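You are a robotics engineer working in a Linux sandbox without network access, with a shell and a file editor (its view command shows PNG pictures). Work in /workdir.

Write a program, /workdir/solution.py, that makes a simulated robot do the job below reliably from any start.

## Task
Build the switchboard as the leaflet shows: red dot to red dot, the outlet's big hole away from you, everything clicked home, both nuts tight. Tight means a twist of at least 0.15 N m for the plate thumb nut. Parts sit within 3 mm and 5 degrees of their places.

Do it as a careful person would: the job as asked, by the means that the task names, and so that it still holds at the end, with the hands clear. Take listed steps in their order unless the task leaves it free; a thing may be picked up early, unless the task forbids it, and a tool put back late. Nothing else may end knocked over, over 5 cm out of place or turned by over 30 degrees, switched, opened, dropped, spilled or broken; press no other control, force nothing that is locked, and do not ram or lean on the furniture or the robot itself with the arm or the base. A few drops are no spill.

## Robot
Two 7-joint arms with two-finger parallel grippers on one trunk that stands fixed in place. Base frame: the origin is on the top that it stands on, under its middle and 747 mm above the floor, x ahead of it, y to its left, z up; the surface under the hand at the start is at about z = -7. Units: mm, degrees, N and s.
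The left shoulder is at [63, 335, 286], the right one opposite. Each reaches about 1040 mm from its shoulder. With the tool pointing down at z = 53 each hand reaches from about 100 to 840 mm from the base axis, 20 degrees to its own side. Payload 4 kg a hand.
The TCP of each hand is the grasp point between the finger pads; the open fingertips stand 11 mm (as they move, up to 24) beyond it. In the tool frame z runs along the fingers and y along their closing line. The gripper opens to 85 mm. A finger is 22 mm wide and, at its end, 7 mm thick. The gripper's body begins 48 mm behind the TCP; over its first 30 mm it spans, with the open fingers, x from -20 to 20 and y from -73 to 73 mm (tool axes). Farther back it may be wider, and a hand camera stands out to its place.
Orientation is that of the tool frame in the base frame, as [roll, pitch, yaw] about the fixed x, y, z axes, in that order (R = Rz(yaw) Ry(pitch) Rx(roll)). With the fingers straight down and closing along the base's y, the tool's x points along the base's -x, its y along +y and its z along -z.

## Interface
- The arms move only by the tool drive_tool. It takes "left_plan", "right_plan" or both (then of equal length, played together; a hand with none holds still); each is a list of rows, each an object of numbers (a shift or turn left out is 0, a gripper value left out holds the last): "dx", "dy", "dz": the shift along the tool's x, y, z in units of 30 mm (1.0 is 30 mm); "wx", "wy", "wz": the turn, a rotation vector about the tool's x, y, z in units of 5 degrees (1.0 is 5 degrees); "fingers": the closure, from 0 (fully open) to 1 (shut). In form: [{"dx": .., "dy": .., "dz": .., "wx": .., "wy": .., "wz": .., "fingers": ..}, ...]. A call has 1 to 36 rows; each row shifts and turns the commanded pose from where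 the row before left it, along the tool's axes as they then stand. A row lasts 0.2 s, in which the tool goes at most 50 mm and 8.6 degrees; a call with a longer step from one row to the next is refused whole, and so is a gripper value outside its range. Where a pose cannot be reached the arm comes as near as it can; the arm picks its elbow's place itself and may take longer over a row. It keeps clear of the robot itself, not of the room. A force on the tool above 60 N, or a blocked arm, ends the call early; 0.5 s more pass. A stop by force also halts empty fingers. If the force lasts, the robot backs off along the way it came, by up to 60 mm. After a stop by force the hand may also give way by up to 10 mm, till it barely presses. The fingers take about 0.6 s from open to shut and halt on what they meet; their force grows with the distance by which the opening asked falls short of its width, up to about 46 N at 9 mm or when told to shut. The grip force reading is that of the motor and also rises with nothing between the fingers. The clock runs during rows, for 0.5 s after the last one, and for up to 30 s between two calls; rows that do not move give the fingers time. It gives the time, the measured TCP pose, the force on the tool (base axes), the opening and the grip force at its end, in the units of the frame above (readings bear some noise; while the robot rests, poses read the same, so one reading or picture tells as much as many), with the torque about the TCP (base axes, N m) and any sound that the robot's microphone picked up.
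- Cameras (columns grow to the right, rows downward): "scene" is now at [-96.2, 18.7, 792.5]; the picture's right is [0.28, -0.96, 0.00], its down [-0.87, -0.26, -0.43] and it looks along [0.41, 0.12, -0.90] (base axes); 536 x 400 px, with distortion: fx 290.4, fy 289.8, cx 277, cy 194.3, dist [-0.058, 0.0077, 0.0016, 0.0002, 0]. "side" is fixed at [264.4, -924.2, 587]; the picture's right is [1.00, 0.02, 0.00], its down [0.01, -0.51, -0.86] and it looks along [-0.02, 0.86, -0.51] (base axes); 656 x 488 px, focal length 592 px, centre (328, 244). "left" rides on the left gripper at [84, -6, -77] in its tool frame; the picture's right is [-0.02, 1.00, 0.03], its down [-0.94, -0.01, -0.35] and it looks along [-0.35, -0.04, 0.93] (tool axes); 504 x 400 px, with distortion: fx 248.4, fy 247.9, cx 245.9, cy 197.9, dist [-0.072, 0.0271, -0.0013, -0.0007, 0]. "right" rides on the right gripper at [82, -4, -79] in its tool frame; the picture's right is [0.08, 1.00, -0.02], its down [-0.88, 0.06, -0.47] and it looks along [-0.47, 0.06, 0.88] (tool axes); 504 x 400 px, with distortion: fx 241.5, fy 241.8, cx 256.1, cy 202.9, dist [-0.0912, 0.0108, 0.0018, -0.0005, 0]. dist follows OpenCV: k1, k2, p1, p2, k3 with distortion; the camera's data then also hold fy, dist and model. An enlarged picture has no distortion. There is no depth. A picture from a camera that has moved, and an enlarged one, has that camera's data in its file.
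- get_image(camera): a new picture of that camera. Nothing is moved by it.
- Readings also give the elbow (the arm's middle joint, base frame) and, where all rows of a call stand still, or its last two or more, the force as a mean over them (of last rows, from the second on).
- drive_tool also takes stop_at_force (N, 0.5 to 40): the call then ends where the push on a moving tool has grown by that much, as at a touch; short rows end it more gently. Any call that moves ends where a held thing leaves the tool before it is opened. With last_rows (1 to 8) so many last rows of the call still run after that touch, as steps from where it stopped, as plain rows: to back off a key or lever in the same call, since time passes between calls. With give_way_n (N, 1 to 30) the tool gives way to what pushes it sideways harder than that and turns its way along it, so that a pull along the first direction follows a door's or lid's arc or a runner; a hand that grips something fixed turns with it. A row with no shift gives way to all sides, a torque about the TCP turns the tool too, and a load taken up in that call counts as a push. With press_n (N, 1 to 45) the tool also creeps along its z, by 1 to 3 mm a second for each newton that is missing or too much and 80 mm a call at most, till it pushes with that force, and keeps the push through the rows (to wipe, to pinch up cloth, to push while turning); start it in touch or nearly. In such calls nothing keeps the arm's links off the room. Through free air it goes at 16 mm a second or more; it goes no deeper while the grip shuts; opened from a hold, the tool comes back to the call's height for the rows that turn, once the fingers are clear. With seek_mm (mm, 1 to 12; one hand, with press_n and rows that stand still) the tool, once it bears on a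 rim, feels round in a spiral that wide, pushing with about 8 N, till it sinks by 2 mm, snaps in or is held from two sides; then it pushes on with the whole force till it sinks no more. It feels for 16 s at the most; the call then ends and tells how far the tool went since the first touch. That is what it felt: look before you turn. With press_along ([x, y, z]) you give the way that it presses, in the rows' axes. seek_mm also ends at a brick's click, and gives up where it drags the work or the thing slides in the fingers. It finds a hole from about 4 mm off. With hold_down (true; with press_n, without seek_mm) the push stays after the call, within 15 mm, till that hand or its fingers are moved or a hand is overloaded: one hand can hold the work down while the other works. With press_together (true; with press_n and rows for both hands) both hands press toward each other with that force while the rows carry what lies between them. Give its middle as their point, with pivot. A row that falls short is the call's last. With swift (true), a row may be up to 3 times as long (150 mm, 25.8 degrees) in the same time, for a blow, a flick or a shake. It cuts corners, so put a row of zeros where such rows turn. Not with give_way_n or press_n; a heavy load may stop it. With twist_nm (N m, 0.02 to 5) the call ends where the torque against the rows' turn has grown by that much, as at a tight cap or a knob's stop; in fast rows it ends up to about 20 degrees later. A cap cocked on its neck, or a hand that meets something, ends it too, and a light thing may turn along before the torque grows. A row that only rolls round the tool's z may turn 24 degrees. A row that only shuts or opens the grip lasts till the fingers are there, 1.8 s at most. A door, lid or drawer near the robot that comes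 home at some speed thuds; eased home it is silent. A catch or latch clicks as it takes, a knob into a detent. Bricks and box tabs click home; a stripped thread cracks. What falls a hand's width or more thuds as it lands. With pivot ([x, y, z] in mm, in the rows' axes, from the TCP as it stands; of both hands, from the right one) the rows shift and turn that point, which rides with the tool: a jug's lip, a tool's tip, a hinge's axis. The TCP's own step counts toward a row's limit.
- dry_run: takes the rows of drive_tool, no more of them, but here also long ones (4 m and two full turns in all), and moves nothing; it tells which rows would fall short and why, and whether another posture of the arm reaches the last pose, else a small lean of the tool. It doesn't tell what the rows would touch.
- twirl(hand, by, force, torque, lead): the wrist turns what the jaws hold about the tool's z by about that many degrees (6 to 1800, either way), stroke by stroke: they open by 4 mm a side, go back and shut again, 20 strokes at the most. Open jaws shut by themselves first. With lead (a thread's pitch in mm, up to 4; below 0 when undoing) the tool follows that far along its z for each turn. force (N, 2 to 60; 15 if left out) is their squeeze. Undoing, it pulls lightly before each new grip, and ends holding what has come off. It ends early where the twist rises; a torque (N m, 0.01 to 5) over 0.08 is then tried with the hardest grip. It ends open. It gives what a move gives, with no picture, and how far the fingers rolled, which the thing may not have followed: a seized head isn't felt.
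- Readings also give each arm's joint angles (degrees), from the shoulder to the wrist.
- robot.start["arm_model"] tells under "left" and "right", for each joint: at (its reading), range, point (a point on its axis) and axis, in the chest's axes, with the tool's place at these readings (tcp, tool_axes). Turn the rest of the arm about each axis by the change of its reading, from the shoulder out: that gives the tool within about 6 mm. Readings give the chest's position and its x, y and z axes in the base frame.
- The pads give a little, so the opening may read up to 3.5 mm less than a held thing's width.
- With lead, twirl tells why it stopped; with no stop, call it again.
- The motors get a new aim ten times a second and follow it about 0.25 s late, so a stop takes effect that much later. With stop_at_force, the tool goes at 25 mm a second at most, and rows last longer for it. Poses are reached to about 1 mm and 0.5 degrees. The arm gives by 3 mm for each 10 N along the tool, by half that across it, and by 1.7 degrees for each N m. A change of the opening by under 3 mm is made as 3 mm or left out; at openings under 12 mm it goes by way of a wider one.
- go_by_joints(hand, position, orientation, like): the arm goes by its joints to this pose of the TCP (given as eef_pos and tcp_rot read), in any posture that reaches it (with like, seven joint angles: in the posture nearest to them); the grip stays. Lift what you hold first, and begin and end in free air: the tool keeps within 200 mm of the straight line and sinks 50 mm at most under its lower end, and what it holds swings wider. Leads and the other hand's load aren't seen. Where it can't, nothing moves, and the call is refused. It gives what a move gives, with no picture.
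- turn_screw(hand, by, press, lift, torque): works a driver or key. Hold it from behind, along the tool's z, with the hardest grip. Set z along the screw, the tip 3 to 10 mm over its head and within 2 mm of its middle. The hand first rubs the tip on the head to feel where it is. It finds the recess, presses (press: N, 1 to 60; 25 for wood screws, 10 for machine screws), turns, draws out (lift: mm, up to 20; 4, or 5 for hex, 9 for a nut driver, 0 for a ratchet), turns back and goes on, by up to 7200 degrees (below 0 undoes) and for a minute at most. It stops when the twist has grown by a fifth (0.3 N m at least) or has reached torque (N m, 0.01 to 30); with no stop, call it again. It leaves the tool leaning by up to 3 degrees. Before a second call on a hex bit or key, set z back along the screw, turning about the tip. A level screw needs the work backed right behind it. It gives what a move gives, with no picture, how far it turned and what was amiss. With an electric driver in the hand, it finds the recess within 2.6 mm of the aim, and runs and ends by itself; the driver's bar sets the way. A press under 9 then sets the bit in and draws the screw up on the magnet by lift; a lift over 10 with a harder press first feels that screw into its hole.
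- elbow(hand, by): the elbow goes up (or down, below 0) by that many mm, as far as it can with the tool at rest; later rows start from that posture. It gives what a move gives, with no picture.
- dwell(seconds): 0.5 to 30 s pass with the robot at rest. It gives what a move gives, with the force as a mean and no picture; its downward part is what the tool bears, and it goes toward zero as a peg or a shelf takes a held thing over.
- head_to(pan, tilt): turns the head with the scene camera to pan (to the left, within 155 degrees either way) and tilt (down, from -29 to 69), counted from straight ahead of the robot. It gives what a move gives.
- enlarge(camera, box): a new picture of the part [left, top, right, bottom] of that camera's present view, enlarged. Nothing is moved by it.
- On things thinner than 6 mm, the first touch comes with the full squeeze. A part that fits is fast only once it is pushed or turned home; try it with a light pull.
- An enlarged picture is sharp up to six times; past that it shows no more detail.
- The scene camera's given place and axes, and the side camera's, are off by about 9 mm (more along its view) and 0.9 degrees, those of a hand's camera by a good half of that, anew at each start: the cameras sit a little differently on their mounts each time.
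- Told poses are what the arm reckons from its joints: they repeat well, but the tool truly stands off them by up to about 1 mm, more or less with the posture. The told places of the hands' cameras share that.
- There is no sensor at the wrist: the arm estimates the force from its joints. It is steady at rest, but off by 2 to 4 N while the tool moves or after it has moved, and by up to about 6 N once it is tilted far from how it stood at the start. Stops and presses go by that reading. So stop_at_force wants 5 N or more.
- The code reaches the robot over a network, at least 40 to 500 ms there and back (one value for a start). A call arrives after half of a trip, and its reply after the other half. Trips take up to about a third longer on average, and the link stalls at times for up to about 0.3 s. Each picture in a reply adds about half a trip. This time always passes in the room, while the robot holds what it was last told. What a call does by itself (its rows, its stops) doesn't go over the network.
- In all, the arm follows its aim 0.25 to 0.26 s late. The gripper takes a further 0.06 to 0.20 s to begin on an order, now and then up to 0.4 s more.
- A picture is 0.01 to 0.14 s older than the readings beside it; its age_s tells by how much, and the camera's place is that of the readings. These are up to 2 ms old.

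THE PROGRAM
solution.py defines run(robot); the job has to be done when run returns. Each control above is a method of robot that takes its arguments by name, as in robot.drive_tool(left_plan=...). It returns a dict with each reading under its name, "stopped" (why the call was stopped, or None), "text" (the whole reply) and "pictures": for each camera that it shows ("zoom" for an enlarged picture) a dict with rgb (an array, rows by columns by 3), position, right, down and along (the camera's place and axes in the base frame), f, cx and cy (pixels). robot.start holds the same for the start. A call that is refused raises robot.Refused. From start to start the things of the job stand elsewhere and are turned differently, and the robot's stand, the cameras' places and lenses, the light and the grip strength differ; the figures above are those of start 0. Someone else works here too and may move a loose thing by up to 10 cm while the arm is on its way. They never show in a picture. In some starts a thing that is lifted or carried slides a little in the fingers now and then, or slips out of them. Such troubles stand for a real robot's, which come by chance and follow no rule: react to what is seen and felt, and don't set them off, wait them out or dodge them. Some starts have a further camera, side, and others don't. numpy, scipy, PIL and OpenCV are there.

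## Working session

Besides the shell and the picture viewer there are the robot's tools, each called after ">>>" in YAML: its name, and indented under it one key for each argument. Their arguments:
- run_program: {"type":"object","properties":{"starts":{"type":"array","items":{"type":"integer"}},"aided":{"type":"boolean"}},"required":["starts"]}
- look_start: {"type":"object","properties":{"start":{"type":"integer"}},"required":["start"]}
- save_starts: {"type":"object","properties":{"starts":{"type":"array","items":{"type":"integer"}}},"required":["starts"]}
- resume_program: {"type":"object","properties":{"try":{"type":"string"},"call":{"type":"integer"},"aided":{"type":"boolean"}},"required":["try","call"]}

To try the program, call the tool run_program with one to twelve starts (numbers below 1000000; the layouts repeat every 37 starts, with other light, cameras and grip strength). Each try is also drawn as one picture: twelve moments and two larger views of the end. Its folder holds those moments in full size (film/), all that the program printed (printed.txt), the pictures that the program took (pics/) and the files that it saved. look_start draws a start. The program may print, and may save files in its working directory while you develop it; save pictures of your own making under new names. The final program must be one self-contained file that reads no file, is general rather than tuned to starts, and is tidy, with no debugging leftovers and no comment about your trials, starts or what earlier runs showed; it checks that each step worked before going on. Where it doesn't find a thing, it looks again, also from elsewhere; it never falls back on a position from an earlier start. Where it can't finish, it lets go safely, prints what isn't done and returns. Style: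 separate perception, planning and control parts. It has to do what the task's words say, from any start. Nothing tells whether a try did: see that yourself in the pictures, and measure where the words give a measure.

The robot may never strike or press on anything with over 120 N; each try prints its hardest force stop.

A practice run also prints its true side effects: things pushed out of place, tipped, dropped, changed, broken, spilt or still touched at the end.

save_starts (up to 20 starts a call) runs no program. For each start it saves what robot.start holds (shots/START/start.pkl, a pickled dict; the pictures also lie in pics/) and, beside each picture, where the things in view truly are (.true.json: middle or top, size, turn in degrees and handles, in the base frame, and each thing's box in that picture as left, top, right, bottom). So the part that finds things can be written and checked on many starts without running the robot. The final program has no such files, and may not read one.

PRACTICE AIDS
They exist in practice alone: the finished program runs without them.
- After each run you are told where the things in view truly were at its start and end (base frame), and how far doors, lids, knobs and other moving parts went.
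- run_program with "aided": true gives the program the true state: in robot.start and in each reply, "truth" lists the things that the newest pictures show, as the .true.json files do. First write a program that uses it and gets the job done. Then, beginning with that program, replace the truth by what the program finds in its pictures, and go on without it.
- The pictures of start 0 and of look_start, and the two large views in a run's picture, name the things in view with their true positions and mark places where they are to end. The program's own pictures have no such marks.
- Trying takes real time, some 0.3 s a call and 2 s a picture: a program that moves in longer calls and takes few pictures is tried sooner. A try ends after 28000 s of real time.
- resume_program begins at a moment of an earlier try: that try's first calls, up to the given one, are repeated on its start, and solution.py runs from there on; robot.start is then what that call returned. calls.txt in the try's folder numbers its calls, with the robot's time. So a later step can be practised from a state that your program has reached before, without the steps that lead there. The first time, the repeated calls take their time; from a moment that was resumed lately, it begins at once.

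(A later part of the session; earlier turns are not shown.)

```bash
cd /workdir && cat src/l_room.py src/n_plan.py
```

```text
class Room:
    """How high things stand at each place of the table."""

    WRIST = np.outer(np.linspace(-175, -340, 8), UP)

    def __init__(self, scene, without=None):
        self.level, self.heights = scene.level, scene.heights(without)
        self._grown = {}

    def headroom(self, points, radius):
        """How far points are above all that stands within radius of them."""
        if radius not in self._grown:
            steps = round(radius / Plan.CELL)
            square = round(0.41 * steps)
            cross = cv2.getStructuringElement(cv2.MORPH_CROSS, (3, 3))
            self._grown[radius] = cv2.dilate(cv2.dilate(self.heights, cross, iterations=steps - square),
                                             np.ones((2 * square + 1,) * 2))
        return points[..., 2] - Plan.at(self._grown[radius], points)

    def finger_room(self, poses, width, radius=2):
        return self.headroom(apply(poses, hand_points(round(width))[0]), radius).min(axis=-1)

    def hand_room(self, poses, width):
        """Room to spare under the hand's body and the wrist."""
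        return np.minimum(self.headroom(apply(poses, hand_points(round(width))[1]), 6).min(axis=-1) - 5,
                          self.headroom(apply(poses, self.WRIST), 58).min(axis=-1) - 55)

    def spare(self, poses, width, load=None):
        """Room under all of the hand and under what it holds."""
        spare = np.minimum(self.finger_room(poses, width, 6), self.hand_room(poses, width) + 5)
        if load:
            spare = np.minimum(spare, self.headroom(apply(poses @ load.within, load.kind.skin), 6).min(axis=-1))
        return spare

    def in_sight(self, eyes, target):
        """Whether nothing stands between eyes and a target."""
        line = target + (eyes - target)[:, None] * np.linspace(0.05, 1, 60)[:, None]
        return self.headroom(line, 2).min(axis=-1) > 0


def routes(arm, room, goal):
    """Ways for an arm's tool to a goal that clear the room, the lowest first.

    Each follows the joints from one posture to the other, so that none runs into a stop,
    and begins and ends straight up or down.
    """
    model, start = arm.model, arm.aim
    (posture,), (strain,) = model.postures(goal[None])
    if strain == np.inf:
        return
    first, last = model.stretched(arm.joints), model.stretched(posture)
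    high_ways = []
    for vias in ([], [first], [last], [first, last]):
        poses = joint_path(model, [arm.joints, *vias, posture], start, goal)
        natural = np.maximum(poses[:, 2, 3], min(start[2, 3], goal[2, 3]))
        least = poses[:, 2, 3] - room.spare(poses, arm.width, arm.load) + 12
        least[[0, -1]] = np.maximum(least, natural)[[0, -1]]
        for floor in [least] * bool(arm.load) + [np.maximum(least, natural)]:
            way = [*lifted(poses, floor, 25.0 if arm.load else 40.0), goal]
            if least.max() < max(start[2, 3], goal[2, 3]) + 70:
                yield way
            else:
                high_ways.append((floor.max(), way))
    yield from (way for _, way in sorted(high_ways, key=lambda entry: entry[0]))


def joint_path(model, postures, start, goal):
    """Closely spaced tool poses through some postures, made to begin at start and end at goal."""
    poses = model.forward(np.vstack([np.linspace(before, after, int(40 * model.effort(before, after)) + 2)
                                     for before, after in zip(postures, postures[1:])]))
    share = np.linspace(0, 1, len(poses))[:, None]
    off = inverse(poses[[0, -1]]) @ np.array([start, goal])
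    weights = np.hstack([1 - share, share])
    return poses @ turns(weights @ turn_of(off), weights @ off[:, :3, 3])


def lifted(poses, floor, step):
    """The poses in steps of about one row, at heights that rise once over a floor and sink again."""
    def steps():
        between = inverse(poses[:-1]) @ poses[1:]
        return norm(between[:, :3, 3]), norm(turn_of(between))

    lengths, angles = steps()
    way = np.append(0, np.cumsum(lengths + 2 * angles))
    heights = np.max(floor - 0.6 * np.maximum(np.abs(way[:, None] - way) - 25, 0), axis=1)
    poses = poses.copy()
    poses[:, 2, 3] = np.minimum(np.maximum.accumulate(heights), np.maximum.accumulate(heights[::-1])[::-1])
    lengths, angles = steps()
    rows = np.append(0, np.cumsum(np.maximum(lengths / step, angles / 7.5) + 1e-6))
    marks = np.interp(np.linspace(0, rows[-1], int(rows[-1]) + 2), rows, np.arange(len(rows)))[1:-1]
    between = [blend(poses[int(mark)], poses[int(mark) + 1], mark % 1) for mark in marks]
    return [poses[0], poses[0], *between, poses[-1], poses[-1]]


class Viewpoints:
    """A spread of tool poses from which an arm's camera has a free view of a target."""

    def __init__(self, arm, room, target, distances, lowest_angle=24.0):
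        draw = functools.partial(np.random.default_rng(0).uniform, size=1200)
        angles = np.column_stack([draw(0, 360), draw(155, 205), draw(-28, 32)])
        poses = poses_of(Rotation.from_euler("ZXY", angles, degrees=True))
        slopes = np.tan(np.radians([draw(-lowest_angle, -2), draw(-26, 26), draw(45, 45)])).T
        outward = -np.einsum("nij,nj->ni", poses[:, :3, :3], unit(slopes))
        eyes = target + outward * draw(*distances)[:, None]
        poses[:, :3, 3] = eyes - poses[:, :3, :3] @ arm.lens.eye
        postures, strain = arm.model.postures(poses)
        strain += np.abs(postures[:, 2]) / 2 + np.maximum(12 - postures[:, 1], 0)
        strain += np.maximum(postures[:, 0] - 70, 0) / 2 + np.maximum(postures[:, 3] - 125, 0)
        good = np.flatnonzero((strain < 60) & (outward[:, 2] > 0.55) & (poses[:, 2, 3] > room.level + 90)
                              & ((poses[:, 0, 3] > -30) | (arm.side * poses[:, 1, 3] > 330))
                              & (norm(poses[:, :2, 3] - arm.model.shoulder[:2]) > 150) & room.in_sight(eyes, target))
        body = apply(poses[good], hand_points(85)[1][::4])
        good = good[(room.finger_room(poses[good], 85, 6) > 25) & (room.hand_room(poses[good], 85) > 20)
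                    & (room.headroom(body, 24).min(axis=-1, initial=99) > 10)]
        self.arm, self.poses, self.postures, self.strain = arm, poses[good], postures[good], strain[good]
        self.outward, self.eyes = outward[good], eyes[good]

    def ranked(self, penalty):
        """The poses, those first that are soon reached and have a low penalty."""
        cost = self.arm.model.effort(self.arm.joints, self.postures) + 0.06 * self.strain + penalty
        return self.poses[np.argsort(cost)]

    def unlike(self, views, target):
        """Steep poses first if there are no views yet, else those from a new direction."""
        if not views:
            return self.ranked(0.3 * np.maximum(angle_between(self.outward, UP) - 12, 0))
        novelty = np.min([angle_between(self.outward, view.eye - target) for view in views], axis=0)
        return self.ranked(0.4 * np.maximum(42 - novelty, 0))

    def most_varied(self, views):
        """Poses that differ most from these views in place and in turn."""
        axes = (self.poses @ self.arm.lens.pose)[:, :3, :3]
        novelty = np.min([norm(self.eyes - view.eye) / 3 + angle_between(axes[..., 2], view.pose[:3, 2])
                          + angle_between(axes[..., 0], view.pose[:3, 0]) / 2 for view in views], axis=0)
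        return self.ranked(-0.15 * novelty)


def sweep_pose(arm, bearing, height=330.0):
    """A pose high over the table, so many degrees round to the arm's own side."""
    place = arm.model.shoulder + 380 * turn(z=arm.side * bearing)[:3, 0]
    return pointing_down([*place[:2], height], arm.side * (bearing + 90))


# The leans about the fingers' closing line at which a part may be taken, with their costs.
LEANS = {0: 0, 11: 2, -11: 2, 21: 4, -21: 4, 30: 7, -28: 5, -33: 7, 45: 9, 57: 9, 62: 7, 66: 9}
PAD = 11.0


class Grasp:
    """A way to hold a part: `pose` is the tool's, `within` the part's pose in the tool frame."""

    def __init__(self, kind, pose, within, width, cost):
        self.kind, self.pose, self.within, self.width, self.cost = kind, pose, within, width, cost
        self.opening = min(width + 20, 85)

    def above(self, height):
        """The tool's pose that far up the way by which it comes in."""
        closing = self.pose[:3, 1]
        return shift(*height * unit(UP - closing * closing[2])) @ self.pose

    def agrees_with(self, width):
        return -4.5 < width - self.width < 3

    def raise_by(self, height):
        raised = shift(z=height) @ self.pose
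        self.pose, self.within = raised, inverse(raised) @ self.pose @ self.within

    @property
    def suits_seat(self):
        """Whether the part can be fitted as it is held."""
        tool = inverse(self.within)
        tips = apply(tool, [(x, 0, tip_reach(self.width)) for x in (-PAD, PAD)])
        most_lean = 8 if self.kind.name == "nut" else 33
        return (abs(tool[1, 1]) > 0.97 and angle_between(tool[:3, 2], -UP) < most_lean
                and min(self.kind.lowest - 1.3, 0.8) < tips[:, 2].min() < self.kind.grip_middle[2] + 2.5)


def same_poses(part):
    """The poses that all describe a part as it lies."""
    up = part.pose[2, :3]
    angles = part.kind.turns or (range(0, 360, 20) if abs(up[2]) > 0.9 else [heading(up)])
    return [part.pose @ turn(z=angle) for angle in angles]


def grasps(part):
    """All ways to take a part, each as deep as its support, its seat and a quarter turn allow."""
    kind = part.kind
    axes = {1: 0} if kind.long or kind.turns is None else {1: 0, 0: 1, 2: 15}
    offsets = (0, 25, -25, 50, -50, 80, -80) if kind.long else (0,)
    leans = {**LEANS, 4: 6, -4: 6, 7: 12, -7: 12} if kind.name == "nut" else LEANS
    for pose, axis, side, lean, offset in itertools.product(same_poses(part), axes, (1, -1), leans, offsets):
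        closing = side * np.eye(3)[axis]
        slant = abs(closing @ pose[2, :3])
        if slant > 0.7 or (kind.long and abs(lean) > 25):
            continue
        up = unit(pose[2, :3] - closing * (closing @ pose[2, :3]))
        tool = np.eye(4)
        tool[:3, :3] = np.column_stack([np.cross(up, closing), closing, -up]) @ turn(y=lean)[:3, :3]
        middle, size = (kind.middle, kind.size) if axis == 2 else (kind.grip_middle, kind.grip_size)
        tip = middle + 6 * tool[:3, 2] + [offset, 0, 0]
        normals = [up, np.sign(lean) * np.cross(closing, up)] if abs(lean) > 25 else [up]
        limits = [(normal, np.min(kind.corners @ normal) + 2) for normal in normals]
        if up[2] > 0.8 and abs(lean) <= 30:
            limits = [(UP, kind.lowest)]
            tip[0] += 2.5 * kind.in_row  # keeps the pads off the module that was fitted before
        for normal, level in limits:
            tip += normal * max(level - normal @ tip + PAD * abs(normal @ tool[:3, 0]), 0)
        tool[:3, 3] = tip - tip_reach(size[axis]) * tool[:3, 2]
        cost = leans[lean] + axes[axis] + abs(offset) / 12 + 15 * slant
        yield Grasp(kind, pose @ tool, inverse(tool), size[axis], cost)


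def clear_grasps(room, part):
    """The grasps for which the hand has room, if need be less open or a little higher."""
    clear = []
    for width, group in itertools.groupby(sorted(grasps(part), key=lambda g: g.width), lambda g: g.width):
        group = list(group)
        poses = np.array([grasp.pose for grasp in group])
        openings = np.minimum(width + np.array([20, 13, 7]), 85)
        shut = np.minimum(room.finger_room(poses, width) - 1.0, room.hand_room(poses, width))
        lacks = -np.array([np.minimum(room.finger_room(poses, opening) - 1.0, room.hand_room(poses, opening))
                           for opening in openings]).clip(max=np.minimum(shut, 0))
        costs = np.where(lacks < (3 if part.kind.long else 5), 2 * lacks + [[0], [1.5], [5]], np.inf)
        for grasp, lack, cost in zip(group, lacks.T, costs.T):
            if cost.min() < np.inf:
                grasp.opening, grasp.cost = openings[cost.argmin()], grasp.cost + cost.min()
                grasp.raise_by(lack[cost.argmin()])
                clear.append(grasp)
    return clear


def reach_costs(arm, poses, above=50.0):
    """Postures for tool poses, and what it costs to be there and somewhat higher."""
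    postures, strain = arm.model.postures(poses)
    return postures, 0.12 * np.maximum(strain, arm.model.postures(shift(z=above) @ poses)[1])


def turns_to_go(poses):
    """Quarter turns that a part needs to stand upright."""
    return np.rint(angle_between(poses[..., :3, 2], UP) / 90)


Move = collections.namedtuple("Move", "cost arm grasp place final")


class Planner:
    """Finds the next move of a part toward its seat: straight there, or by way of a free spot on the table."""

    def __init__(self, crew, part, seat):
        self.crew, self.part, self.seat, self.kind = crew, part, seat, part.kind
        self.room = Room(crew.scene, part)

    def moves(self, whim):
        """The moves that bring the part on, the best first. With more whim the choice varies more."""
        choice = clear_grasps(self.room, self.part)
        for grasp, extra in zip(choice, np.random.default_rng(whim).uniform(0, 3, len(choice))):
            grasp.cost += extra * max(whim - 1, 0)
        yield from self._fitting_moves(choice)[:5]
        found = 0
        for move in self._table_moves(choice):
            if found < 8 and self._leads_on(move):
                found += 1
                yield move

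    def places_aside(self, arm):
        """Poses at which the arm can lay down the part that it holds, if need be on an edge."""
        arm.load.pose = arm.pose
        for lying in [*sorted(ways_to_lie(arm.load), key=turns_to_go), lying_like(self.part.pose, self.kind)]:
            yield from (place for _, place in self.spots(arm, arm.load, arm.joints, lying))

    def _picks(self, choice):
        """For each arm the grasps that it reaches, with postures and costs."""
        for arm in self.crew.arms if choice else ():
            postures, costs = reach_costs(arm, np.array([grasp.pose for grasp in choice]))
            costs += [grasp.cost for grasp in choice] + 0.3 * arm.model.effort(arm.joints, postures)
            order = np.argsort(costs)[:np.isfinite(costs).sum()]
            if len(order):
                yield arm, [choice[i] for i in order], postures[order], costs[order] + (arm is not self.crew.working)

    def _fitting_moves(self, choice):
        moves = []
        for arm, held, postures, costs in self._picks([grasp for grasp in choice if grasp.suits_seat]):
            for angle in (0,) if self.kind.turns else (45,) if self.kind.name == "nut" else (-30, 0, 30):
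                place = self.seat @ turn(z=angle)
                goals = place @ inverse(np.array([grasp.within for grasp in held]))
                ends, more = reach_costs(arm, goals)
                more += 0.5 * arm.model.effort(postures, ends)
                if self.kind.name == "nut":
                    more += 0.1 * np.maximum(-40 - ends[:, 6], 0)  # leaves the wrist room to screw
                fits = np.isfinite(more) & (self.room.hand_room(goals, held[0].width + 10) > 0)
                moves += [Move(costs[i] + more[i], arm, held[i], place, True) for i in np.flatnonzero(fits)]
        return sorted(moves, key=lambda move: move.cost)

    def _table_moves(self, choice):
        moves = []
        for arm, held, postures, costs in self._picks(choice):
            options = [(cost + 25 * turns_to_go(lying), grasp, posture, lying)
                       for grasp, posture, cost in zip(held, postures, costs) for lying in ways_to_lie(grasp)]
            options.sort(key=lambda option: option[0])
            for _, group in itertools.groupby(options, lambda option: turns_to_go(option[3])):
                for cost, grasp, posture, lying in itertools.islice(group, 4):
                    moves += [Move(cost + more, arm, grasp, place, False)
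                              for more, place in self.spots(arm, grasp, posture, lying)]
        return sorted(moves, key=lambda move: move.cost)[:80]

    def _leads_on(self, move):
        """Whether the part can be fitted, or turned further, from where a move leaves it."""
        choice = clear_grasps(self.room, Part(self.kind, move.place))
        if turns_to_go(move.place) == 0:
            return bool(self._fitting_moves(choice))
        return any(turns_to_go(lying) < turns_to_go(move.place) and cost < 14
                   for _, held, _, costs in self._picks(choice)
                   for grasp, cost in zip(held, costs) for lying in ways_to_lie(grasp))

    def _free_points(self):
        """Free points of the table, with a cost for being cramped or unhandy for an arm that reaches the seat."""
        scene = self.crew.scene
        space = Plan.depth_in((self.room.heights < scene.level + 1) & scene.free)[::12, ::12]
        points, space = Plan.points(scene.level)[::12, ::12][space > 34], space[space > 34]
        unhandy = []
        for arm in self.crew.arms:
            distance, to_seat = (norm((place - arm.model.shoulder)[..., :2]) for place in (points, self.seat[:3, 3]))
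            unhandy.append(0.06 * np.maximum(np.abs(distance - 450) - 130, 0) + 0.1 * max(abs(to_seat - 465) - 215, 0))
        cramped = 0.1 * np.maximum(75 - space, 0) + 0.04 * np.maximum(150 - points[:, 0], 0)
        return points, np.min(unhandy, axis=0) + cramped

    def spots(self, arm, grasp, posture, lying):
        """A few good poses, well apart and with their costs, at which a held part can be laid down so."""
        points, costs = self._free_points
        yaws = np.outer(np.arange(0, 360, 20), UP)
        places = turns(np.tile(yaws, (len(points), 1)), np.repeat(points, len(yaws), axis=0)) @ lying
        goals = places @ inverse(grasp.within)
        ends, more = reach_costs(arm, goals, 30.0)
        costs = np.repeat(costs, len(yaws)) + more + arm.model.effort(posture, ends)
        costs += norm(goals[:, :3, 3] - grasp.pose[:3, 3]) / 150
        spots = []
        order = np.argsort(costs)[:np.isfinite(costs).sum()]
        for chunk in np.array_split(order, len(order) // 150 + 1) if len(order) else ():
            fits = ((self.room.hand_room(goals[chunk], grasp.opening) > 0)
                    & (self.room.finger_room(goals[chunk], grasp.opening, 6) > -0.5)
                    & (self.room.headroom(apply(places[chunk], self.kind.skin), 12).min(axis=-1) > -1.5))
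            for i in chunk[fits]:
                if all(max(np.divide(gap(places[i], place), (120, 70))) > 1 for _, place in spots):
                    spots.append((costs[i], places[i]))
                if len(spots) == 4:
                    return spots
        return spots


def ways_to_lie(grasp):
    """Poses over the origin in which a held part can be laid on a level top without the hand touching it."""
    poses = []
    for face in (np.eye(4), turn(y=90), turn(y=-90), turn(x=90), turn(x=-90), turn(x=180)):
        tool = face @ inverse(grasp.within)
        if abs(tool[2, 1]) < 0.3 and -36 < np.degrees(np.arctan2(tool[2, 0], -tool[2, 2])) < 68:
            poses.append(lying_like(face, grasp.kind))
    return poses


def misfit(part, seat):
    """How far a part's farthest corner is beside its seated place, and how far above it."""
    twist = heading((inverse(seat) @ part.pose)[:3, 0])
    nearest = min(part.kind.turns or [twist], key=lambda angle: abs(wrap(angle - twist)))
    off = part.corners - apply(seat @ turn(z=nearest), part.kind.corners)
    return norm(off[:, :2]).max(), off[:, 2].max()
```

```bash
cd /workdir && cat src/p_arm.py src/q_look.py
```

```text
# =============================================================================
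# Control
# =============================================================================

class Link:
    """The robot, its latest readings, and a count of the snaps that it has heard."""

    def __init__(self, robot):
        self.robot, self.reading, self.snaps = robot, dict(robot.start), 0

    def call(self, control, **arguments):
        try:
            reply = getattr(self.robot, control)(**arguments)
        except self.robot.Refused as refusal:
            raise Trouble(f"{control} was refused: {refusal}") from None
        self.reading.update(reply)
        self.snaps += any(sound in str(reply.get("heard")) for sound in ("snap", "click"))
        return reply


def rows_between(poses):
    """The rows of drive_tool that lead through these poses."""
    rows = []
    for before, after in zip(poses, poses[1:]):
        step = inverse(before) @ after
        values = np.append(step[:3, 3] / 30, turn_of(step) / 5)
        rows.append(dict(zip(("dx", "dy", "dz", "wx", "wy", "wz"), values.tolist())))
    return rows


class Arm:
    """One arm with its gripper and camera. `aim` is the pose that it was last told, `load` its grasp."""

    MOST_ROWS = 36

    def __init__(self, link, name):
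        self.link, self.name = link, name
        self.side = 1 if name == "left" else -1
        self.model = ArmModel(link.reading["arm_model"][name], shift(*link.reading["chest position"]))
        self.calibration = Calibration(self.model)
        self.lens = View(link.call("get_image", camera=name)["pictures"][name])
        self.lens.pose = inverse(self.pose) @ self.lens.told
        self.palette = None
        self.aim = self.pose
        self.load = None

    def read(self, what):
        return np.array(self.link.reading[f"{self.name}_{what}"], float)

    @property
    def pose(self):
        told = shift(*self.read("eef_pos"))
        told[:3, :3] = Rotation.from_euler("xyz", self.read("tcp_rot"), degrees=True).as_matrix()
        return self.calibration.bias(self.joints[None])[0] @ told

    @property
    def joints(self):
        return self.read("joint angles")

    @property
    def width(self):
        return float(self.read("width"))

    @property
    def held(self):
        """The part in the hand, where it is now."""
        return Part(self.load.kind, self.pose @ self.load.within)

    def photograph(self, point=None, span=None):
        """An undistorted view: all that the camera sees, or span mm about a point."""
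        size = self.lens.size
        middle = half = size / 2
        if point is not None:
            local = apply(self.lens.pose @ inverse(self.pose @ self.lens.pose @ self.calibration.mount), point)
            half = half * np.clip(span * self.lens.focal[0] / self.lens.depth(local) / size[1], 1 / 6, 1)
            middle = np.clip(self.lens.project(local), half, size - half)
        box = np.rint([*(middle - half), *(middle + half)]).astype(int).tolist()
        picture = self.link.call("enlarge", camera=self.name, box=box)["pictures"]["zoom"]
        view = View(picture, self.joints, self.palette)
        self.calibration.correct([view])
        view.cover(self.pose, finger_shape(round(self.width), 1.0 if self.load else 3.0))
        if self.palette:
            view.cover(np.eye(4), TRUNK + SHOULDERS)
        return view

    def drive(self, rows, **options):
        """Plays rows, and tells why they were stopped, if they were."""
        stopped = self.link.call("drive_tool", **{f"{self.name}_plan": rows}, **options)["stopped"]
        if stopped:
            self.aim = self.pose
        if self.load and not self.load.agrees_with(self.width):
            self.aim = self.pose
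            raise Trouble(f"the {self.load.kind.name} slipped in the {self.name} hand")
        return stopped

    def can_follow(self, poses):
        stride = len(poses) // (self.MOST_ROWS - 8) + 1
        rows = rows_between([self.aim, *poses[:-7:stride], *poses[-7:]])
        try:
            reply = self.link.call("dry_run", **{f"{self.name}_plan": rows})
        except Trouble:
            return False
        return f"{self.name} hand would fall short" not in reply

    def move(self, *poses, step=45.0):
        """Goes through the poses in free air, at most step mm in a row."""
        path = subdivide([self.aim, *poses], step, 8.3)
        rows = rows_between(path + path[-1:])
        for first in range(0, len(rows), self.MOST_ROWS):
            stopped = self.drive(rows[first:first + self.MOST_ROWS])
            if stopped:
                raise Trouble(f"the {self.name} arm stopped: {stopped}")
        self.arrive(path[-1])

    def arrive(self, goal):
        distance, angle = gap(self.pose, goal)
        self.aim = goal if distance < 4 and angle < 1.2 else self.pose
        if distance > 12 or angle > 4:
            raise Trouble(f"the {self.name} hand ended {distance:.0f} mm and {angle:.0f} degrees short")

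    def trim(self, goal, angle=0.5):
        """Goes to a pose nearby, and makes up for what it misses it by."""
        for _ in range(4):
            self.aim = blend(self.aim, self.pose, 0.6)
            self.move(goal, step=10)
            if np.all(np.less(gap(self.pose, goal), (0.9, angle))):
                break

    def travel(self, goal, room, then=()):
        """Goes to a pose, clear of the room, if it can go on from there through the poses `then`."""
        self.step_aside(room)
        for way in routes(self, room, goal):
            if self.can_follow([*way, *then]):
                self.move(*way)
                self.unwind(room)
                return True
        return False

    def step_aside(self, room):
        """Rises and moves away from anything tall that the hand has come too near to."""
        raised = shift(z=60) @ self.aim
        if room.spare(raised, self.width, self.load) < 0:
            poses = np.array([shift(*reach * turn(z=bearing)[:3, 0]) @ raised
                              for reach in (15, 30, 60) for bearing in range(0, 360, 30)])
            for pose in poses[(room.spare(poses, self.width, self.load) > 12)][:5]:
                if self.can_follow([raised, pose]):
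                    self.move(raised, pose, step=20)
                    break

    def unwind(self, room):
        """Takes out the twist that the upper arm gathers on its ways, if there is room to."""
        (posture,), (strain,) = self.model.postures(self.aim[None])
        if strain < np.inf and not self.load and abs(posture[2] - self.joints[2]) > 30:
            sway = joint_path(self.model, [self.joints, posture], self.aim, self.aim)
            if room.spare(sway, self.width).min() > 15 and norm(sway[:, :3, 3] - self.aim[:3, 3]).max() < 60:
                with contextlib.suppress(Trouble):
                    self.take_posture(self.aim)

    def feel(self, goal, step=1.5, force=6.0):
        """Goes toward a pose till it meets something, and tells whether it did."""
        start = self.aim
        path = subdivide([start, goal], max(step, gap(start, goal)[0] / (self.MOST_ROWS - 2)), 2.0)
        if not self.drive(rows_between(path + path[-1:]), stop_at_force=force):
            self.arrive(goal)
            return False
        way = goal[:3, 3] - start[:3, 3]
        self.aim = blend(start, goal, way @ (self.pose[:3, 3] - start[:3, 3]) / (way @ way))
        return True

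    def press(self, force, **options):
        """Presses straight down for a moment, and eases off again."""
        down = (-UP @ self.aim[:3, :3]).tolist()
        self.drive([{"dx": 0.0}] * 7, press_n=force, press_along=down, **options)
        self.drive([{"dx": 0.0}] * 3, press_n=4, press_along=down)
        self.aim = self.pose

    def rise(self, height, step=15.0):
        self.move(shift(z=height) @ self.aim, step=step)

    def set_fingers(self, width):
        self.drive([{"fingers": float(np.clip(1 - width / 85, 0, 1))}, {"dx": 0.0}])

    def twirl(self, **arguments):
        """Screws on what lies between the fingers, and tells why that ended early, if it did."""
        stopped = self.link.call("twirl", hand=self.name, **arguments)["stopped"]
        self.aim = self.pose
        return stopped

    def swing(self, start, end):
        """Goes round the column from one bearing to another, high over the table."""
        bearings = np.linspace(start, end, int(abs(end - start) / 6.5) + 2)
        self.move(*(sweep_pose(self, bearing) for bearing in bearings[1:]))

    def take_posture(self, pose):
        """Goes by the joints to the easiest posture at a pose."""
        angles = Rotation.from_matrix(pose[:3, :3]).as_euler("xyz", degrees=True)
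        self.link.call("go_by_joints", hand=self.name, position=pose[:3, 3].tolist(),
                       orientation=angles.tolist(), like=self.model.postures(pose[None])[0][0].tolist())
        self.arrive(pose)


class Crew:
    """Both arms. One works at a time, while the other waits out at its own side."""

    PARKING = 90

    def __init__(self, robot):
        self.link = Link(robot)
        self.arms = [Arm(self.link, name) for name in HANDS]
        self.scene = None
        self.working = None

    def unfold(self):
        """Brings the arms from any posture to where they wait."""
        for arm in self.arms:
            arm.move(shift(z=max(400 - arm.aim[2, 3], 0)) @ arm.aim)
            arm.set_fingers(85)
        for arm in sorted(self.arms, key=lambda arm: arm.side * arm.aim[1, 3]):
            arm.take_posture(sweep_pose(arm, 20, 400))
            arm.swing(20, self.PARKING)

    def engage(self, arm):
        """Makes room for an arm, or for none."""
        if self.working not in (arm, None):
            self.park(self.working)
        self.working = arm
        return arm

    def park(self, arm):
        goal, room = sweep_pose(arm, self.PARKING), Room(self.scene)
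        if not arm.travel(goal, room) and not any(arm.travel(sweep_pose(arm, bearing), room) and arm.travel(goal, room)
                                                  for bearing in (0, -45, 45)):
            arm.take_posture(shift(z=max(330 - arm.aim[2, 3], 0)) @ arm.aim)
            arm.take_posture(goal)

    def by_ease(self, point):
        """The arms, first the one that gets to a point more easily."""
        def cost(arm):
            distance = norm((point - arm.model.shoulder)[:2])
            return max(distance - 480, 0) + 0.5 * max(250 - distance, 0) + 70 * (arm is not self.working)

        return sorted(self.arms, key=cost)


class Lookout:
    """Moves the hands' cameras about to find and measure things."""

    def __init__(self, crew):
        self.crew = crew
        self.offsets = itertools.cycle((11, 5, -5))

    @property
    def scene(self):
        return self.crew.scene

    def sweep(self, arm, offset=0):
        """Wide views from an arc about the arm's column."""
        self.crew.engage(None)
        views, bearing = [], Crew.PARKING
        for stop in np.linspace(115, -60, 9) + offset:
            arm.swing(bearing, stop)
            views.append(arm.photograph())
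            bearing = stop
        self.crew.working = arm
        if not arm.palette:
            arm.swing(bearing, Crew.PARKING)
            self.crew.working, arm.palette = None, Palette(views)
            for view in views:
                view.palette = arm.palette
                view.cover(np.eye(4), TRUNK + SHOULDERS)
        return views

    def visit(self, arm, room, poses, target, span):
        """A view of the target from the first of these poses that the arm gets to."""
        for pose in poses[:40:4]:
            if self.crew.engage(arm).travel(pose, room):
                return arm.photograph(target, span)
        raise NoView(f"the {arm.name} hand finds no view of the place")

    def look_at(self, target, span, earlier):
        """A view of span mm about a target, from another direction than the earlier ones."""
        room = Room(self.scene)
        for arm in self.crew.by_ease(target):
            poses = Viewpoints(arm, room, target, (max(200, 0.7 * span), 340)).unlike(earlier, target)
            with contextlib.suppress(NoView):
                return self.visit(arm, room, poses, target, span)
        raise NoView("no hand finds a view of the place")

    def look_round(self, target, span, count, earlier=()):
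        """So many views of a target from different directions, with the earlier ones."""
        views = list(earlier)
        while len(views) < count:
            views.append(self.look_at(target, span, views))
        return views

    def look_at_ends(self, pose, x, z, span):
        """Two views of each end of a long thing."""
        ends = apply(pose, [(-x, 0, z), (x, 0, z)])
        side = self.crew.working.side if self.crew.working else 1
        return [view for end in sorted(ends, key=lambda end: -side * end[1]) for view in self.look_round(end, span, 2)]

    def survey(self):
        """Finds the table, the box and the kit, and calibrates the cameras on the way."""
        sweeps = [self.sweep(arm) for arm in self.crew.arms]
        views = sum(sweeps, [])
        self.crew.scene = rough_scene(Plan(views, -5.0))
        label_height = self.calibrate()
        for arm, sweep in zip(self.crew.arms, sweeps):
            arm.calibration.correct(sweep)
        plan = Plan(views, label_height - BOARD_HEIGHT)
        self.crew.scene = rough_scene(plan)
        pose, scale = self.find_box()
        plan.level = pose[2, 3] - (BOX_HEIGHT + BOARD_HEIGHT) * scale
        self.crew.scene = Scene(plan, make_kinds(scale), pose)
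        self.find_long_parts(plan)
        self.scene.furnish(plan)
        self.find_small_parts(views)
        if self.scene.missing(long=False) or self.scene.missing(long=True):
            self.search_table()

    def calibrate(self):
        """Finds how the arms and their cameras truly sit from the lettering on the board, and gives its height."""
        arms, room = self.crew.arms, Room(self.scene)
        label = min((self.scene.box.pose @ shift(place * PITCH, LETTERING_Y, -BOX_HEIGHT) for place in (-3, 3.8)),
                    key=lambda pose: abs(pose[1, 3]))
        target, views = label[:3, 3], [[] for _ in arms]
        for count in (12, 17, 24):
            for arm, own in zip(arms, views):
                choice = Viewpoints(arm, room, target + 3 * UP, (150, 350), 32)
                while len(own) < count:
                    own.append(self.visit(arm, room, choice.most_varied(own) if own else choice.unlike(own, target),
                                          target, 150))
            calibrations, height, error = calibrate([arm.model for arm in arms], views, label)
            log('calib', *((c.mount[:3, 3], turn_of(c.mount), (c.zeros * 100).astype(int)) for c in calibrations), round(height, 2), round(error, 2))
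            if error < 0.6:
                for arm, calibration in zip(arms, calibrations):
                    arm.calibration = calibration
                return height
        raise Trouble("the cameras couldn't be calibrated")

    def find_box(self):
        """The box's pose and the kit's scale."""
        views = []
        for x in (165, 150, 180):
            views += self.look_at_ends(self.scene.box.pose, x, 26, 170)
            support, pose, scale = measure_box(views, self.scene.box.pose)
            log('box', pose[:3, 3], round(heading(pose[:3, 0]), 2), round(scale, 4), round(support, 2))
            if support > 0.88 - len(views) / 50:
                return pose, scale
        raise Trouble("the box wasn't found")

    def find_long_parts(self, plan):
        for kind in self.scene.missing(long=True):
            _, pose = plan.locate(kind, self.scene.parts)
            self.inspect_long(Part(kind, shift(z=self.scene.level + 6) @ pose))

    def find_small_parts(self, views):
        """Inspects what the views show of missing small parts, the clearest places first, from side to side."""
        places = self.scene.odd_places(views) if self.scene.missing(long=False) else []
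        patience = len(self.scene.false_places) + 6
        while places and self.scene.missing(long=False) and len(self.scene.false_places) < patience:
            wanted = -sum(self.scene.surplus(kind.name) for kind in self.scene.missing(long=False))
            side = self.crew.working.side if self.crew.working else 1
            batch = sorted(places[:wanted], key=lambda place: -side * place[1])
            self.scene.false_places += [place for place in batch if not self.inspect_small(place)]
            del places[:wanted]

    def inspect_long(self, guess):
        with contextlib.suppress(NoView):
            views = self.scene.dress(self.look_at_ends(guess.pose, 140 * guess.kind.scale, 12, 130))
            self.scene.note(measure_long_part(views, guess))

    def inspect_small(self, place):
        """Looks closely at a place, and tells whether a small part was found there."""
        try:
            views = self.scene.dress(self.look_round(place + 12 * UP, 85, 2))
            sighting = recognise(views, self.scene.small_kinds, place)
            if not sighting.sure and sighting.match > 0.1 and sighting.support > 0.2:
                views = self.scene.dress(self.look_round(place + 12 * UP, 100, 3, views))
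                sighting = recognise(views, self.scene.small_kinds, place, anyhow=True)
        except NoView:
            return False
        return self.scene.note(sighting)

    def search_near(self, part):
        """Looks for a lost part about the place where it last was."""
        target = part.middle
        target[2] = Plan.at(self.scene.heights(), target) + 15
        if not part.kind.long:
            views = self.scene.dress(self.look_round(target, 110, 2))
            sighting = follow_down(views, part, np.clip(part.middle[2] - target[2] + 15, 0, 60))
            if sighting.support > 0.8 and self.scene.note(sighting):
                return
        views = self.look_round(target, 420, 3)
        self.scene.forget_moved(views)
        if part.kind.long:
            self.inspect_long(Part(part.kind, find_long_part(self.scene.dress(views), part)))
        self.find_small_parts(views)

    def search_table(self):
        """Looks over the whole table again, from other places than before."""
        offset = next(self.offsets)
        views = [view for arm in self.crew.arms for view in self.sweep(arm, offset)]
        self.scene.forget_moved(views)
        self.scene.parts = [part for part in self.scene.parts if part.fitted or self.scene.surplus(part.kind.name) <= 0]
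        if self.scene.missing(long=True):
            self.find_long_parts(Plan(views, self.scene.level))
        self.find_small_parts(views)

    def find(self, name):
        """The loose parts of a kind. What is lost is first looked for nearby, then everywhere."""
        while self.scene.lost:
            part = self.scene.lost.pop()
            if self.scene.surplus(part.kind.name) < 0:
                self.search_near(part)
        if self.scene.surplus(name) < 0:
            self.search_table()
        if not self.scene.loose(name):
            raise Trouble(f"the {name} is nowhere to be seen")
        return self.scene.loose(name)

    def measure(self, part, base):
        """A sighting of a part from close by, about where it is thought to be on a base, which is measured too."""
        if part.kind.long:
            views = self.look_at_ends(part.pose, 150 * part.kind.scale, 26, 130)
        else:
            views = self.look_round(part.middle + 15 * UP, 100, 2)
        self.scene.align(views, base)
        slack = (2, 2, 3, 4, 1, 0.5) if part.kind.long else (2, 2, 3, 4, 4, 3)
        return follow(self.scene.dress(views, part), part, slack, part.pose)
```

```bash
cd /workdir && cat src/r_handle.py src/s_job.py; cat dev/sub.py dev/data.py dev/v.py
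```

```text
class Fitter:
    """Takes parts up, lays them down and fits them."""

    HOVER = 55.0
    # Shifts along and across the row, and turns, that are tried when a part doesn't enter its seat.
    NUDGES = [(0, 0, 0), (0, 0, 0), (1, 0, 0), (-1, 0, 0), (0, 0, 0.3), (0, 0, -0.3), (0, 0.8, 0), (0, -0.8, 0)]

    def __init__(self, crew, lookout):
        self.crew, self.lookout, self.scene = crew, lookout, crew.scene
        self.snaps_before_step = crew.link.snaps

    def advance(self, part, step, whim):
        """Makes the next move of a part toward its seat, and tells whether that was meant to fit it."""
        seat = self.scene.seat(step)
        for move in Planner(self.crew, part, seat).moves(whim):
            arm, grasp = self.crew.engage(move.arm), move.grasp
            log('move', step.name, arm.name, round(move.cost, 1), 'final' if move.final else move.place[:3, 3], 'lean', round(angle_between(grasp.pose[:3, 2], -UP)), 'w', round(grasp.width), round(grasp.opening), 'togo', turns_to_go(move.place))
            if arm.travel(grasp.above(self.HOVER), Room(self.scene), then=[grasp.pose]):
                break
        else:
            raise Trouble(f"no hand can take the {step.name}")
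        self.confirm(arm, part, grasp)
        self.grip(arm, part, grasp)
        if move.final:
            self.fit(arm, step, inverse(seat) @ move.place)
        elif self.lift(arm):
            self.lay_down(arm, move.place)
        else:
            raise Trouble(f"the {step.name} is stuck")
        return move.final

    def confirm(self, arm, part, grasp):
        """Checks from just above it that a part is still there, and moves the grasp along with it."""
        views = self.scene.dress([arm.photograph(part.middle, 400 if part.kind.long else 95)], part)
        slack = (4, 3, 1, 1, 0.3, 1) if part.kind.long else (4, 4, 1, 1, 1, 8)
        sighting = follow(views, part, slack, turn(z=heading(part.pose[:3, 0])))
        change = sighting.pose @ inverse(part.pose)
        log('confirm', apply(change, part.middle) - part.middle, turn_of(change), f'm {sighting.match:.2f} s {sighting.support:.2f}', check(sighting))
        part.pose = sighting.pose if sighting.likely else part.pose
        if not sighting.likely or mistaken(*views, part, self.scene.kinds.values()):
            self.scene.lose(part)
            raise Trouble(f"the {part.kind.name} isn't where it was")
        if np.any(np.greater(gap(grasp.pose, change @ grasp.pose), (6, 12))):
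            raise Trouble(f"the {part.kind.name} has shifted")
        grasp.pose = change @ grasp.pose

    def grip(self, arm, part, grasp):
        arm.set_fingers(grasp.opening)
        arm.trim(grasp.above(28))
        if arm.feel(grasp.pose, 4, 8) and gap(arm.pose, grasp.pose)[0] > 3:
            self.scene.lose(part)
            raise Trouble(f"the fingers met something beside the {part.kind.name}")
        arm.set_fingers(0)
        log('grip', round(arm.width - grasp.width, 1), (inverse(arm.pose) @ grasp.pose)[:3, 3], arm.read('ft_force'), arm.read('finger_force'))
        if not grasp.agrees_with(arm.width):
            self.scene.lose(part)
            arm.set_fingers(grasp.opening)
            raise Trouble(f"the fingers didn't get the {part.kind.name}")
        missed = inverse(arm.pose) @ grasp.pose
        grasp.within = shift(missed[0, 3], 0, missed[2, 3]) @ turn(y=turn_of(missed)[1]) @ grasp.within
        self.scene.parts.remove(part)
        arm.load = grasp

    @staticmethod
    def lift(arm):
        """Lifts the held part clear, unless it is stuck, and tells whether it came."""
        if arm.feel(shift(z=10) @ arm.aim, 3, 12):
            return False
        arm.rise(15)
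        return True

    def carry(self, arm, place, height):
        """Brings the held part so high above a place, and sees how it sits in the fingers by then."""
        goal = place @ inverse(arm.load.within)
        if not arm.travel(shift(z=height) @ goal, Room(self.scene), then=[goal]):
            raise Trouble(f"the {arm.name} hand finds no way with the {arm.load.kind.name}")
        self.check_load(arm)

    def check_load(self, arm):
        held = arm.held
        views = self.scene.dress([arm.photograph(held.middle, 400 if held.kind.long else 80)])
        slack = (2, 1, 3, 1, 3, 0.5) if held.kind.long else (2, 1, 4, 1, 6, 1)
        sighting = follow(views, held, slack, turn(z=heading(arm.pose[:3, 1]) - 90))
        change = inverse(arm.pose) @ sighting.pose @ inverse(arm.load.within)
        log('load', (inverse(arm.pose) @ sighting.pose)[:3, 3] - arm.load.within[:3, 3], turn_of(change), f'm {sighting.match:.2f} s {sighting.support:.2f}', check(sighting))
        if sighting.likely:
            arm.load.within = inverse(arm.pose) @ sighting.pose

    def lay_down(self, arm, place):
        self.carry(arm, place, 20)
        goal = place @ inverse(arm.load.within)
        if Room(self.scene).hand_room(goal, arm.load.opening) < -3:
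            raise Trouble(f"the {arm.load.kind.name} has turned in the fingers")
        arm.trim(shift(z=6) @ goal, 1.0)
        touched = arm.feel(shift(z=-2) @ goal, 1.0)
        log('laid', touched, arm.pose[:3, 3] - goal[:3, 3], arm.read('ft_force'))
        self.release(arm, Part(arm.load.kind, place))

    def release(self, arm, part):
        opening, arm.load = arm.load.opening, None
        self.scene.parts.append(part)
        arm.set_fingers(opening)
        arm.rise(self.HOVER)
        return part

    def fit(self, arm, step, spin):
        """Puts the held part into its seat, turned by spin, and makes it fast there."""
        snaps = arm.link.snaps
        if (step.name == "nut" or not self.has_entered(arm.held, step)) and self.lift(arm):
            self.insert(arm, step, spin)
        elif misfit(arm.held, self.scene.seat(step))[0] > 5:
            raise Trouble(f"the {step.name} is stuck")
        if step.clicks:
            self.click_home(arm, step, snaps)
        elif step.name == "nut":
            self.tighten(arm, step)
        else:
            self.settle(arm, step)

    def height(self, part, step):
        """How far a part is above its seat."""
        return part.pose[2, 3] - self.scene.seat(step)[2, 3]

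    def has_entered(self, part, step):
        """Whether a part stands the right way round in its seat, if not all the way down."""
        aside, above = misfit(part, self.scene.seat(step))
        return aside < 4 and above < part.kind.entered

    def insert(self, arm, step, spin):
        """Lowers the held part into its seat, feeling round for it where it bears on the rim."""
        kind = arm.load.kind
        self.carry(arm, self.scene.seat(step) @ spin, kind.entry + 24)
        for x, y, yaw in self.NUDGES:
            view = arm.photograph(self.scene.seat(step)[:3, 3], 400 if kind.long else 170)
            view.cover(arm.held.pose, kind.solids)
            self.scene.align([view], step.base)
            goal = self.scene.seat(step) @ shift(x, y) @ turn(z=yaw) @ spin @ inverse(arm.load.within)
            if arm.feel(shift(z=kind.entry + 4) @ goal, 4, 10):
                raise Trouble(f"something is in the way of the {step.name}")
            arm.trim(shift(z=kind.entry + 3) @ goal, 0.25 if kind.long else 0.5)
            log('trimmed', arm.pose[:3, 3] - goal[:3, 3], turn_of(arm.pose @ inverse(goal)))
            touched = arm.feel(shift(z=-1) @ goal)
            log('felt', touched, (inverse(self.scene.seat(step)) @ arm.held.pose)[:3, 3], arm.read('ft_force'), arm.read('moment'))
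            for options in [{}] + [{"seek_mm": 3}] * (kind.name != "nut"):
                if self.height(arm.held, step) > kind.entered:
                    arm.press(12, **options)
                    log('sought', options, (inverse(self.scene.seat(step)) @ arm.held.pose)[:3, 3])
            if self.height(arm.held, step) <= kind.entered:
                return
            if arm.feel(shift(z=kind.entry + 16) @ goal, 3, 12):
                break
            self.check_load(arm)
        raise Trouble(f"the {step.name} doesn't go into its place")

    def click_home(self, arm, step, snaps):
        """Presses a part till it snaps, first in the grip, then with shut fingers."""
        for force in (22, 34, 45):
            if arm.link.snaps == snaps:
                arm.press(force)
                log('pressed', force, (inverse(self.scene.seat(step)) @ arm.held.pose)[:3, 3])
        part = arm.held
        if arm.link.snaps > snaps and self.height(part, step) < 4:
            self.accept(part, step)
        self.release(arm, part)
        if not part.fitted:
            self.push(arm, Part(part.kind, self.scene.seat(step)))
            self.verify(part, step, 2.5 if arm.link.snaps > self.snaps_before_step else 0.8)

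    def push(self, arm, part):
        """Presses on the top of a part with shut fingers."""
        top = [*part.pose[:2, 3], part.corners[:, 2].max() + tip_reach(0)]
        goal = pointing_down(top, heading(arm.aim[:3, 0]))
        arm.set_fingers(0)
        if arm.travel(shift(z=20) @ goal, Room(self.scene), then=[goal]):
            arm.trim(shift(z=8) @ goal)
            if arm.feel(shift(z=-8) @ goal):
                arm.press(45)
            log('pushed', arm.pose[:3, 3] - goal[:3, 3])
            arm.rise(self.HOVER)
        arm.set_fingers(85)

    def settle(self, arm, step):
        """Beds the grid or the plate."""
        arm.press(15)
        log('pressed', (inverse(self.scene.seat(step)) @ arm.held.pose)[:3, 3])
        self.verify(self.release(arm, arm.held), step, 2.8)

    def tighten(self, arm, step):
        """Screws the held nut down till it takes the torque."""
        start, part, grasp = arm.aim, arm.held, arm.load
        arm.load, stopped = None, None
        try:
            for _ in range(4):
                stopped = arm.twirl(by=720, force=20, torque=0.25, lead=1.0)
                log('twirl', stopped, arm.pose[:3, 3] - start[:3, 3], turn_of(arm.pose @ inverse(start)), arm.width)
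                if stopped:
                    break
                arm.trim(shift(z=arm.pose[2, 3] - start[2, 3]) @ start)
        finally:
            arm.load = grasp
            part.pose = shift(z=arm.pose[2, 3] - start[2, 3]) @ part.pose
            grasp.opening = max(arm.width, grasp.width + 7)
            self.release(arm, part)
        if "torque asked for" not in str(stopped):
            raise Trouble("the nut doesn't get tight")
        self.verify(part, step, 2.2)

    def verify(self, part, step, tolerance):
        """Counts a part as fitted if it is seen in its seat, at most so much too high."""
        sighting = self.lookout.measure(part, step.base)
        part.pose = sighting.pose
        aside, above = misfit(part, self.scene.seat(step))
        log('verify', step.name, tolerance, round(aside, 1), round(above, 1), f'm {sighting.match:.2f} s {sighting.support:.2f}', check(sighting))
        if not sighting.likely:
            self.scene.lose(part)
        if not (sighting.likely and aside < 4 and above < tolerance):
            raise Trouble(f"the {step.name} isn't home")
        self.accept(part, step)

    def accept(self, part, step):
        part.pose, part.fitted = self.scene.seat(step), True
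        self.snaps_before_step = self.crew.link.snaps

    def recover(self, step):
        """Lays down what the working hand still holds, and brings the hand up into free air."""
        arm = self.crew.working or self.crew.arms[0]
        if arm.load and arm.load.agrees_with(arm.width):
            with contextlib.suppress(Trouble):
                self.put_aside(arm, step)
        if arm.load:
            self.let_go(arm)
        arm.aim = arm.pose
        lack = max(30 - Room(self.scene).spare(arm.aim, arm.width), self.scene.level + 100 - arm.aim[2, 3])
        arm.rise(np.clip(lack, 0, 100))

    def put_aside(self, arm, step):
        """Lays the held part on a free spot, or leaves it where it is if it sits in its seat or is stuck."""
        low = Room(self.scene).spare(arm.pose, arm.width, arm.load) < 3
        if self.has_entered(arm.held, step) or (low and not self.lift(arm)):
            self.release(arm, arm.held)
            return
        for place in Planner(self.crew, arm.held, self.scene.seat(step)).places_aside(arm):
            goal = place @ inverse(arm.load.within)
            if arm.travel(shift(z=20) @ goal, Room(self.scene), then=[goal]):
                self.lay_down(arm, place)
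                return

    def let_go(self, arm):
        """Gives up a load that is gone, or lowers it till it rests and opens the fingers."""
        part, arm.load = arm.held, None
        self.scene.lose(part)
        if arm.width > 5:
            arm.feel(shift(z=-max(Room(self.scene).spare(arm.aim, arm.width), 0.5)) @ arm.aim, 3, 7)
            arm.set_fingers(arm.width + 12)


# =============================================================================
# The job
# =============================================================================

def do_step(fitter, step):
    """Fits a step's part, trying anew after each trouble, and tells whether that worked."""
    seat, troubles = fitter.scene.seat(step), 0
    for _ in range(16):
        try:
            parts = sorted(fitter.lookout.find(step.name),
                           key=lambda part: (turns_to_go(part.pose), gap(part.pose, seat)[0]))
            if fitter.advance(parts[troubles // 4 % len(parts)], step, troubles):
                return True
        except Trouble as trouble:
            print(f"Trying again: {trouble}.")
            troubles += 1
            with contextlib.suppress(Trouble):
                fitter.recover(step)
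    return False


def run(robot):
    crew = Crew(robot)
    lookout = Lookout(crew)
    to_do = list(STEPS)
    try:
        crew.unfold()
        lookout.survey()
        fitter = Fitter(crew, lookout)
        while to_do and do_step(fitter, to_do[0]):
            del to_do[0]
        crew.engage(None)
    except Trouble as trouble:
        print(f"Stopped: {trouble}.")
    print("Not done: " + ", ".join(step.name for step in to_do) if to_do else "The switchboard is built.")
def sub(path,a,b):
    path='/workdir/src/'+path+'.py' if '/' not in path else path
    s=open(path).read();assert s.count(a)==1,(path,s.count(a),a);open(path,'w').write(s.replace(a,b))
def between(path,a,b,new):
    """replace from marker a up to (not including) marker b (None: the end)"""
    path='/workdir/src/'+path+'.py' if '/' not in path else path
    s=open(path).read();assert s.count(a)==1,(path,s.count(a),a);i=s.index(a);j=len(s) if b is None else s.index(b,i+len(a))
    open(path,'w').write(s[:i]+new+s[j:])
import sys,pickle,time; sys.path.insert(0,'/workdir/tmp'); sys.path.insert(0,'/workdir/dev')
from lib import *
np.set_printoptions(precision=2,suppress=True,linewidth=200)
def load(run):
    L={}
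    for l in pickle.load(open(f'/workdir/runs/{run}/log.pkl','rb')):
        if l['name']:
            l['pic']['rgb']=cv2.imread(f"/workdir/runs/{run}/my_{l['name']}.png")[...,::-1].copy(); L[l['name']]=l
    return L
def draw(o,pose,scale=1.0):
    im=o.view.rgb[...,::-1].copy()
    for p,f,w in zip(o.pixels(pose,scale),o.found,o.weight):
        cv2.circle(im,tuple(np.rint(p*16).astype(int)),16,(0,255,0) if norm(p-f)<1.5 and w>0.15 else (0,0,255),-1,cv2.LINE_AA,4)
    return im
def sheet(ims,cols,out='/workdir/tmp/m.png',scale=1.0):
    h=max(i.shape[0] for i in ims);w=max(i.shape[1] for i in ims)
    M=np.zeros((h*((len(ims)+cols-1)//cols),w*cols,3),np.uint8)
    for k,i in enumerate(ims): M[k//cols*h:k//cols*h+i.shape[0],k%cols*w:k%cols*w+i.shape[1]]=i
    cv2.imwrite(out,cv2.resize(M,None,fx=scale,fy=scale,interpolation=cv2.INTER_AREA))
def measure(views,build,dims,pose,reaches=(3,2,1.5,1,0.8,0.6),scale=1.0,view_sigma=0.3):
    """multi view fit of pose, dims and small per-view camera shifts"""
    names=list(dims);d0=np.array([dims[n] for n in names],float)
    x=np.concatenate([np.zeros(6),d0,np.zeros(3*len(views))]);base=[v.pose.copy() for v in views];n=len(names)
    def unpack(x):
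        for i,v in enumerate(views): v.pose=shift(*x[6+n+3*i:9+n+3*i])@base[i]
        return pose@shift(*x[:3])@turn(*x[3:6]),[s.scaled(scale) for s in build(**dict(zip(names,x[6:6+n])))]
    for reach in reaches:
        P,S=unpack(x);O=[Outline(v,P,S) for v in views]
        for o in O:o.search(P,reach)
        def res(x):
            P,S=unpack(x);out=[];off=np.cumsum([0]+[len(s.core) for s in S]);C=np.vstack([s.core for s in S])
            for o in O:
                i,a,b=o.rows[:,6:9].astype(int).T;t=o.rows[:,9:]
                o.rows[:,:3]=C[off[i]+a]*(1-t)+C[off[i]+b]*t
                e=o.errors(P);c=reach/4
                out.append(np.sqrt(o.weight)*e/np.sqrt(1+(e/c)**2))
            return np.concatenate(out+[(x[6:6+n]-d0)*0.05,x[6+n:]*0.3/view_sigma])
        x=least_squares(res,x,max_nfev=12).x;res(x)
    P,S=unpack(x)
    return P,dict(zip(names,x[6:6+n].round(2).tolist())),O,x[6+n:].reshape(-1,3)
def views(run,pick=lambda r:True):
    out=[];f=open(f'/workdir/runs/{run}/views.pkl','rb')
    while True:
        try: r=pickle.load(f)
        except EOFError: break
        if not pick(r): continue
        r['pic']['rgb']=cv2.imread(f"/workdir/runs/{run}/v{r['id']:04d}.png")[...,::-1].copy()
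        v=View(r['pic'],r.get('joints'));v.pose=r['pose'] if 'pose' in r else v.told@r['correction'];v.cover(r['tool'],finger_shape(round(r['width']),3.0));v.rec=r;v.id=r['id'];out.append(v)
    return out
def with_palette(V,n=10):
    for h in HANDS:
        W=[v for v in V if v.rec['arm']==h];p=Palette(W[:n])
        for v in W: v.palette=p
    for v in V: v.cover(np.eye(4),TRUNK+SHOULDERS)
    return V
import types
def rviews(run,ids):
    """views of a full run with their scene"""
    V=views(run,(lambda r:r['id'] in ids) if not callable(ids) else ids)
    for v in V:
        r=v.rec;v.palette=r['palette'] and types.SimpleNamespace(**r['palette']);v.clear[:]=True;v.cover(r['tool'],finger_shape(round(r['width']),1.0 if r['load'] else 3.0));v.cover(np.eye(4),TRUNK+SHOULDERS)
        if r['scale']:
            v.K=kinds_at(r['scale']);v.parts=[Part(v.K[n],p,f) for n,p,f in r['parts']];v.others=[(p.pose,p.kind.solids) for p in v.parts]
    return V
kinds_at=functools.cache(make_kinds)
def show(v,kind,pose):
    o=Outline(v,pose,kind.solids);o.search(pose,0.8);return draw(o,pose)
import sys,cv2,numpy as np
from data import sheet
run=sys.argv[1];cols=int(sys.argv[2]);sc=float(sys.argv[3]);ims=[]
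for i in sys.argv[4:]:
    im=cv2.imread(f'/workdir/runs/{run}/v{int(i):04d}.png')
    if im is not None: cv2.putText(im,i,(5,20),0,0.7,(0,255,255),2);ims.append(im)
sheet(ims,cols,scale=sc)
```

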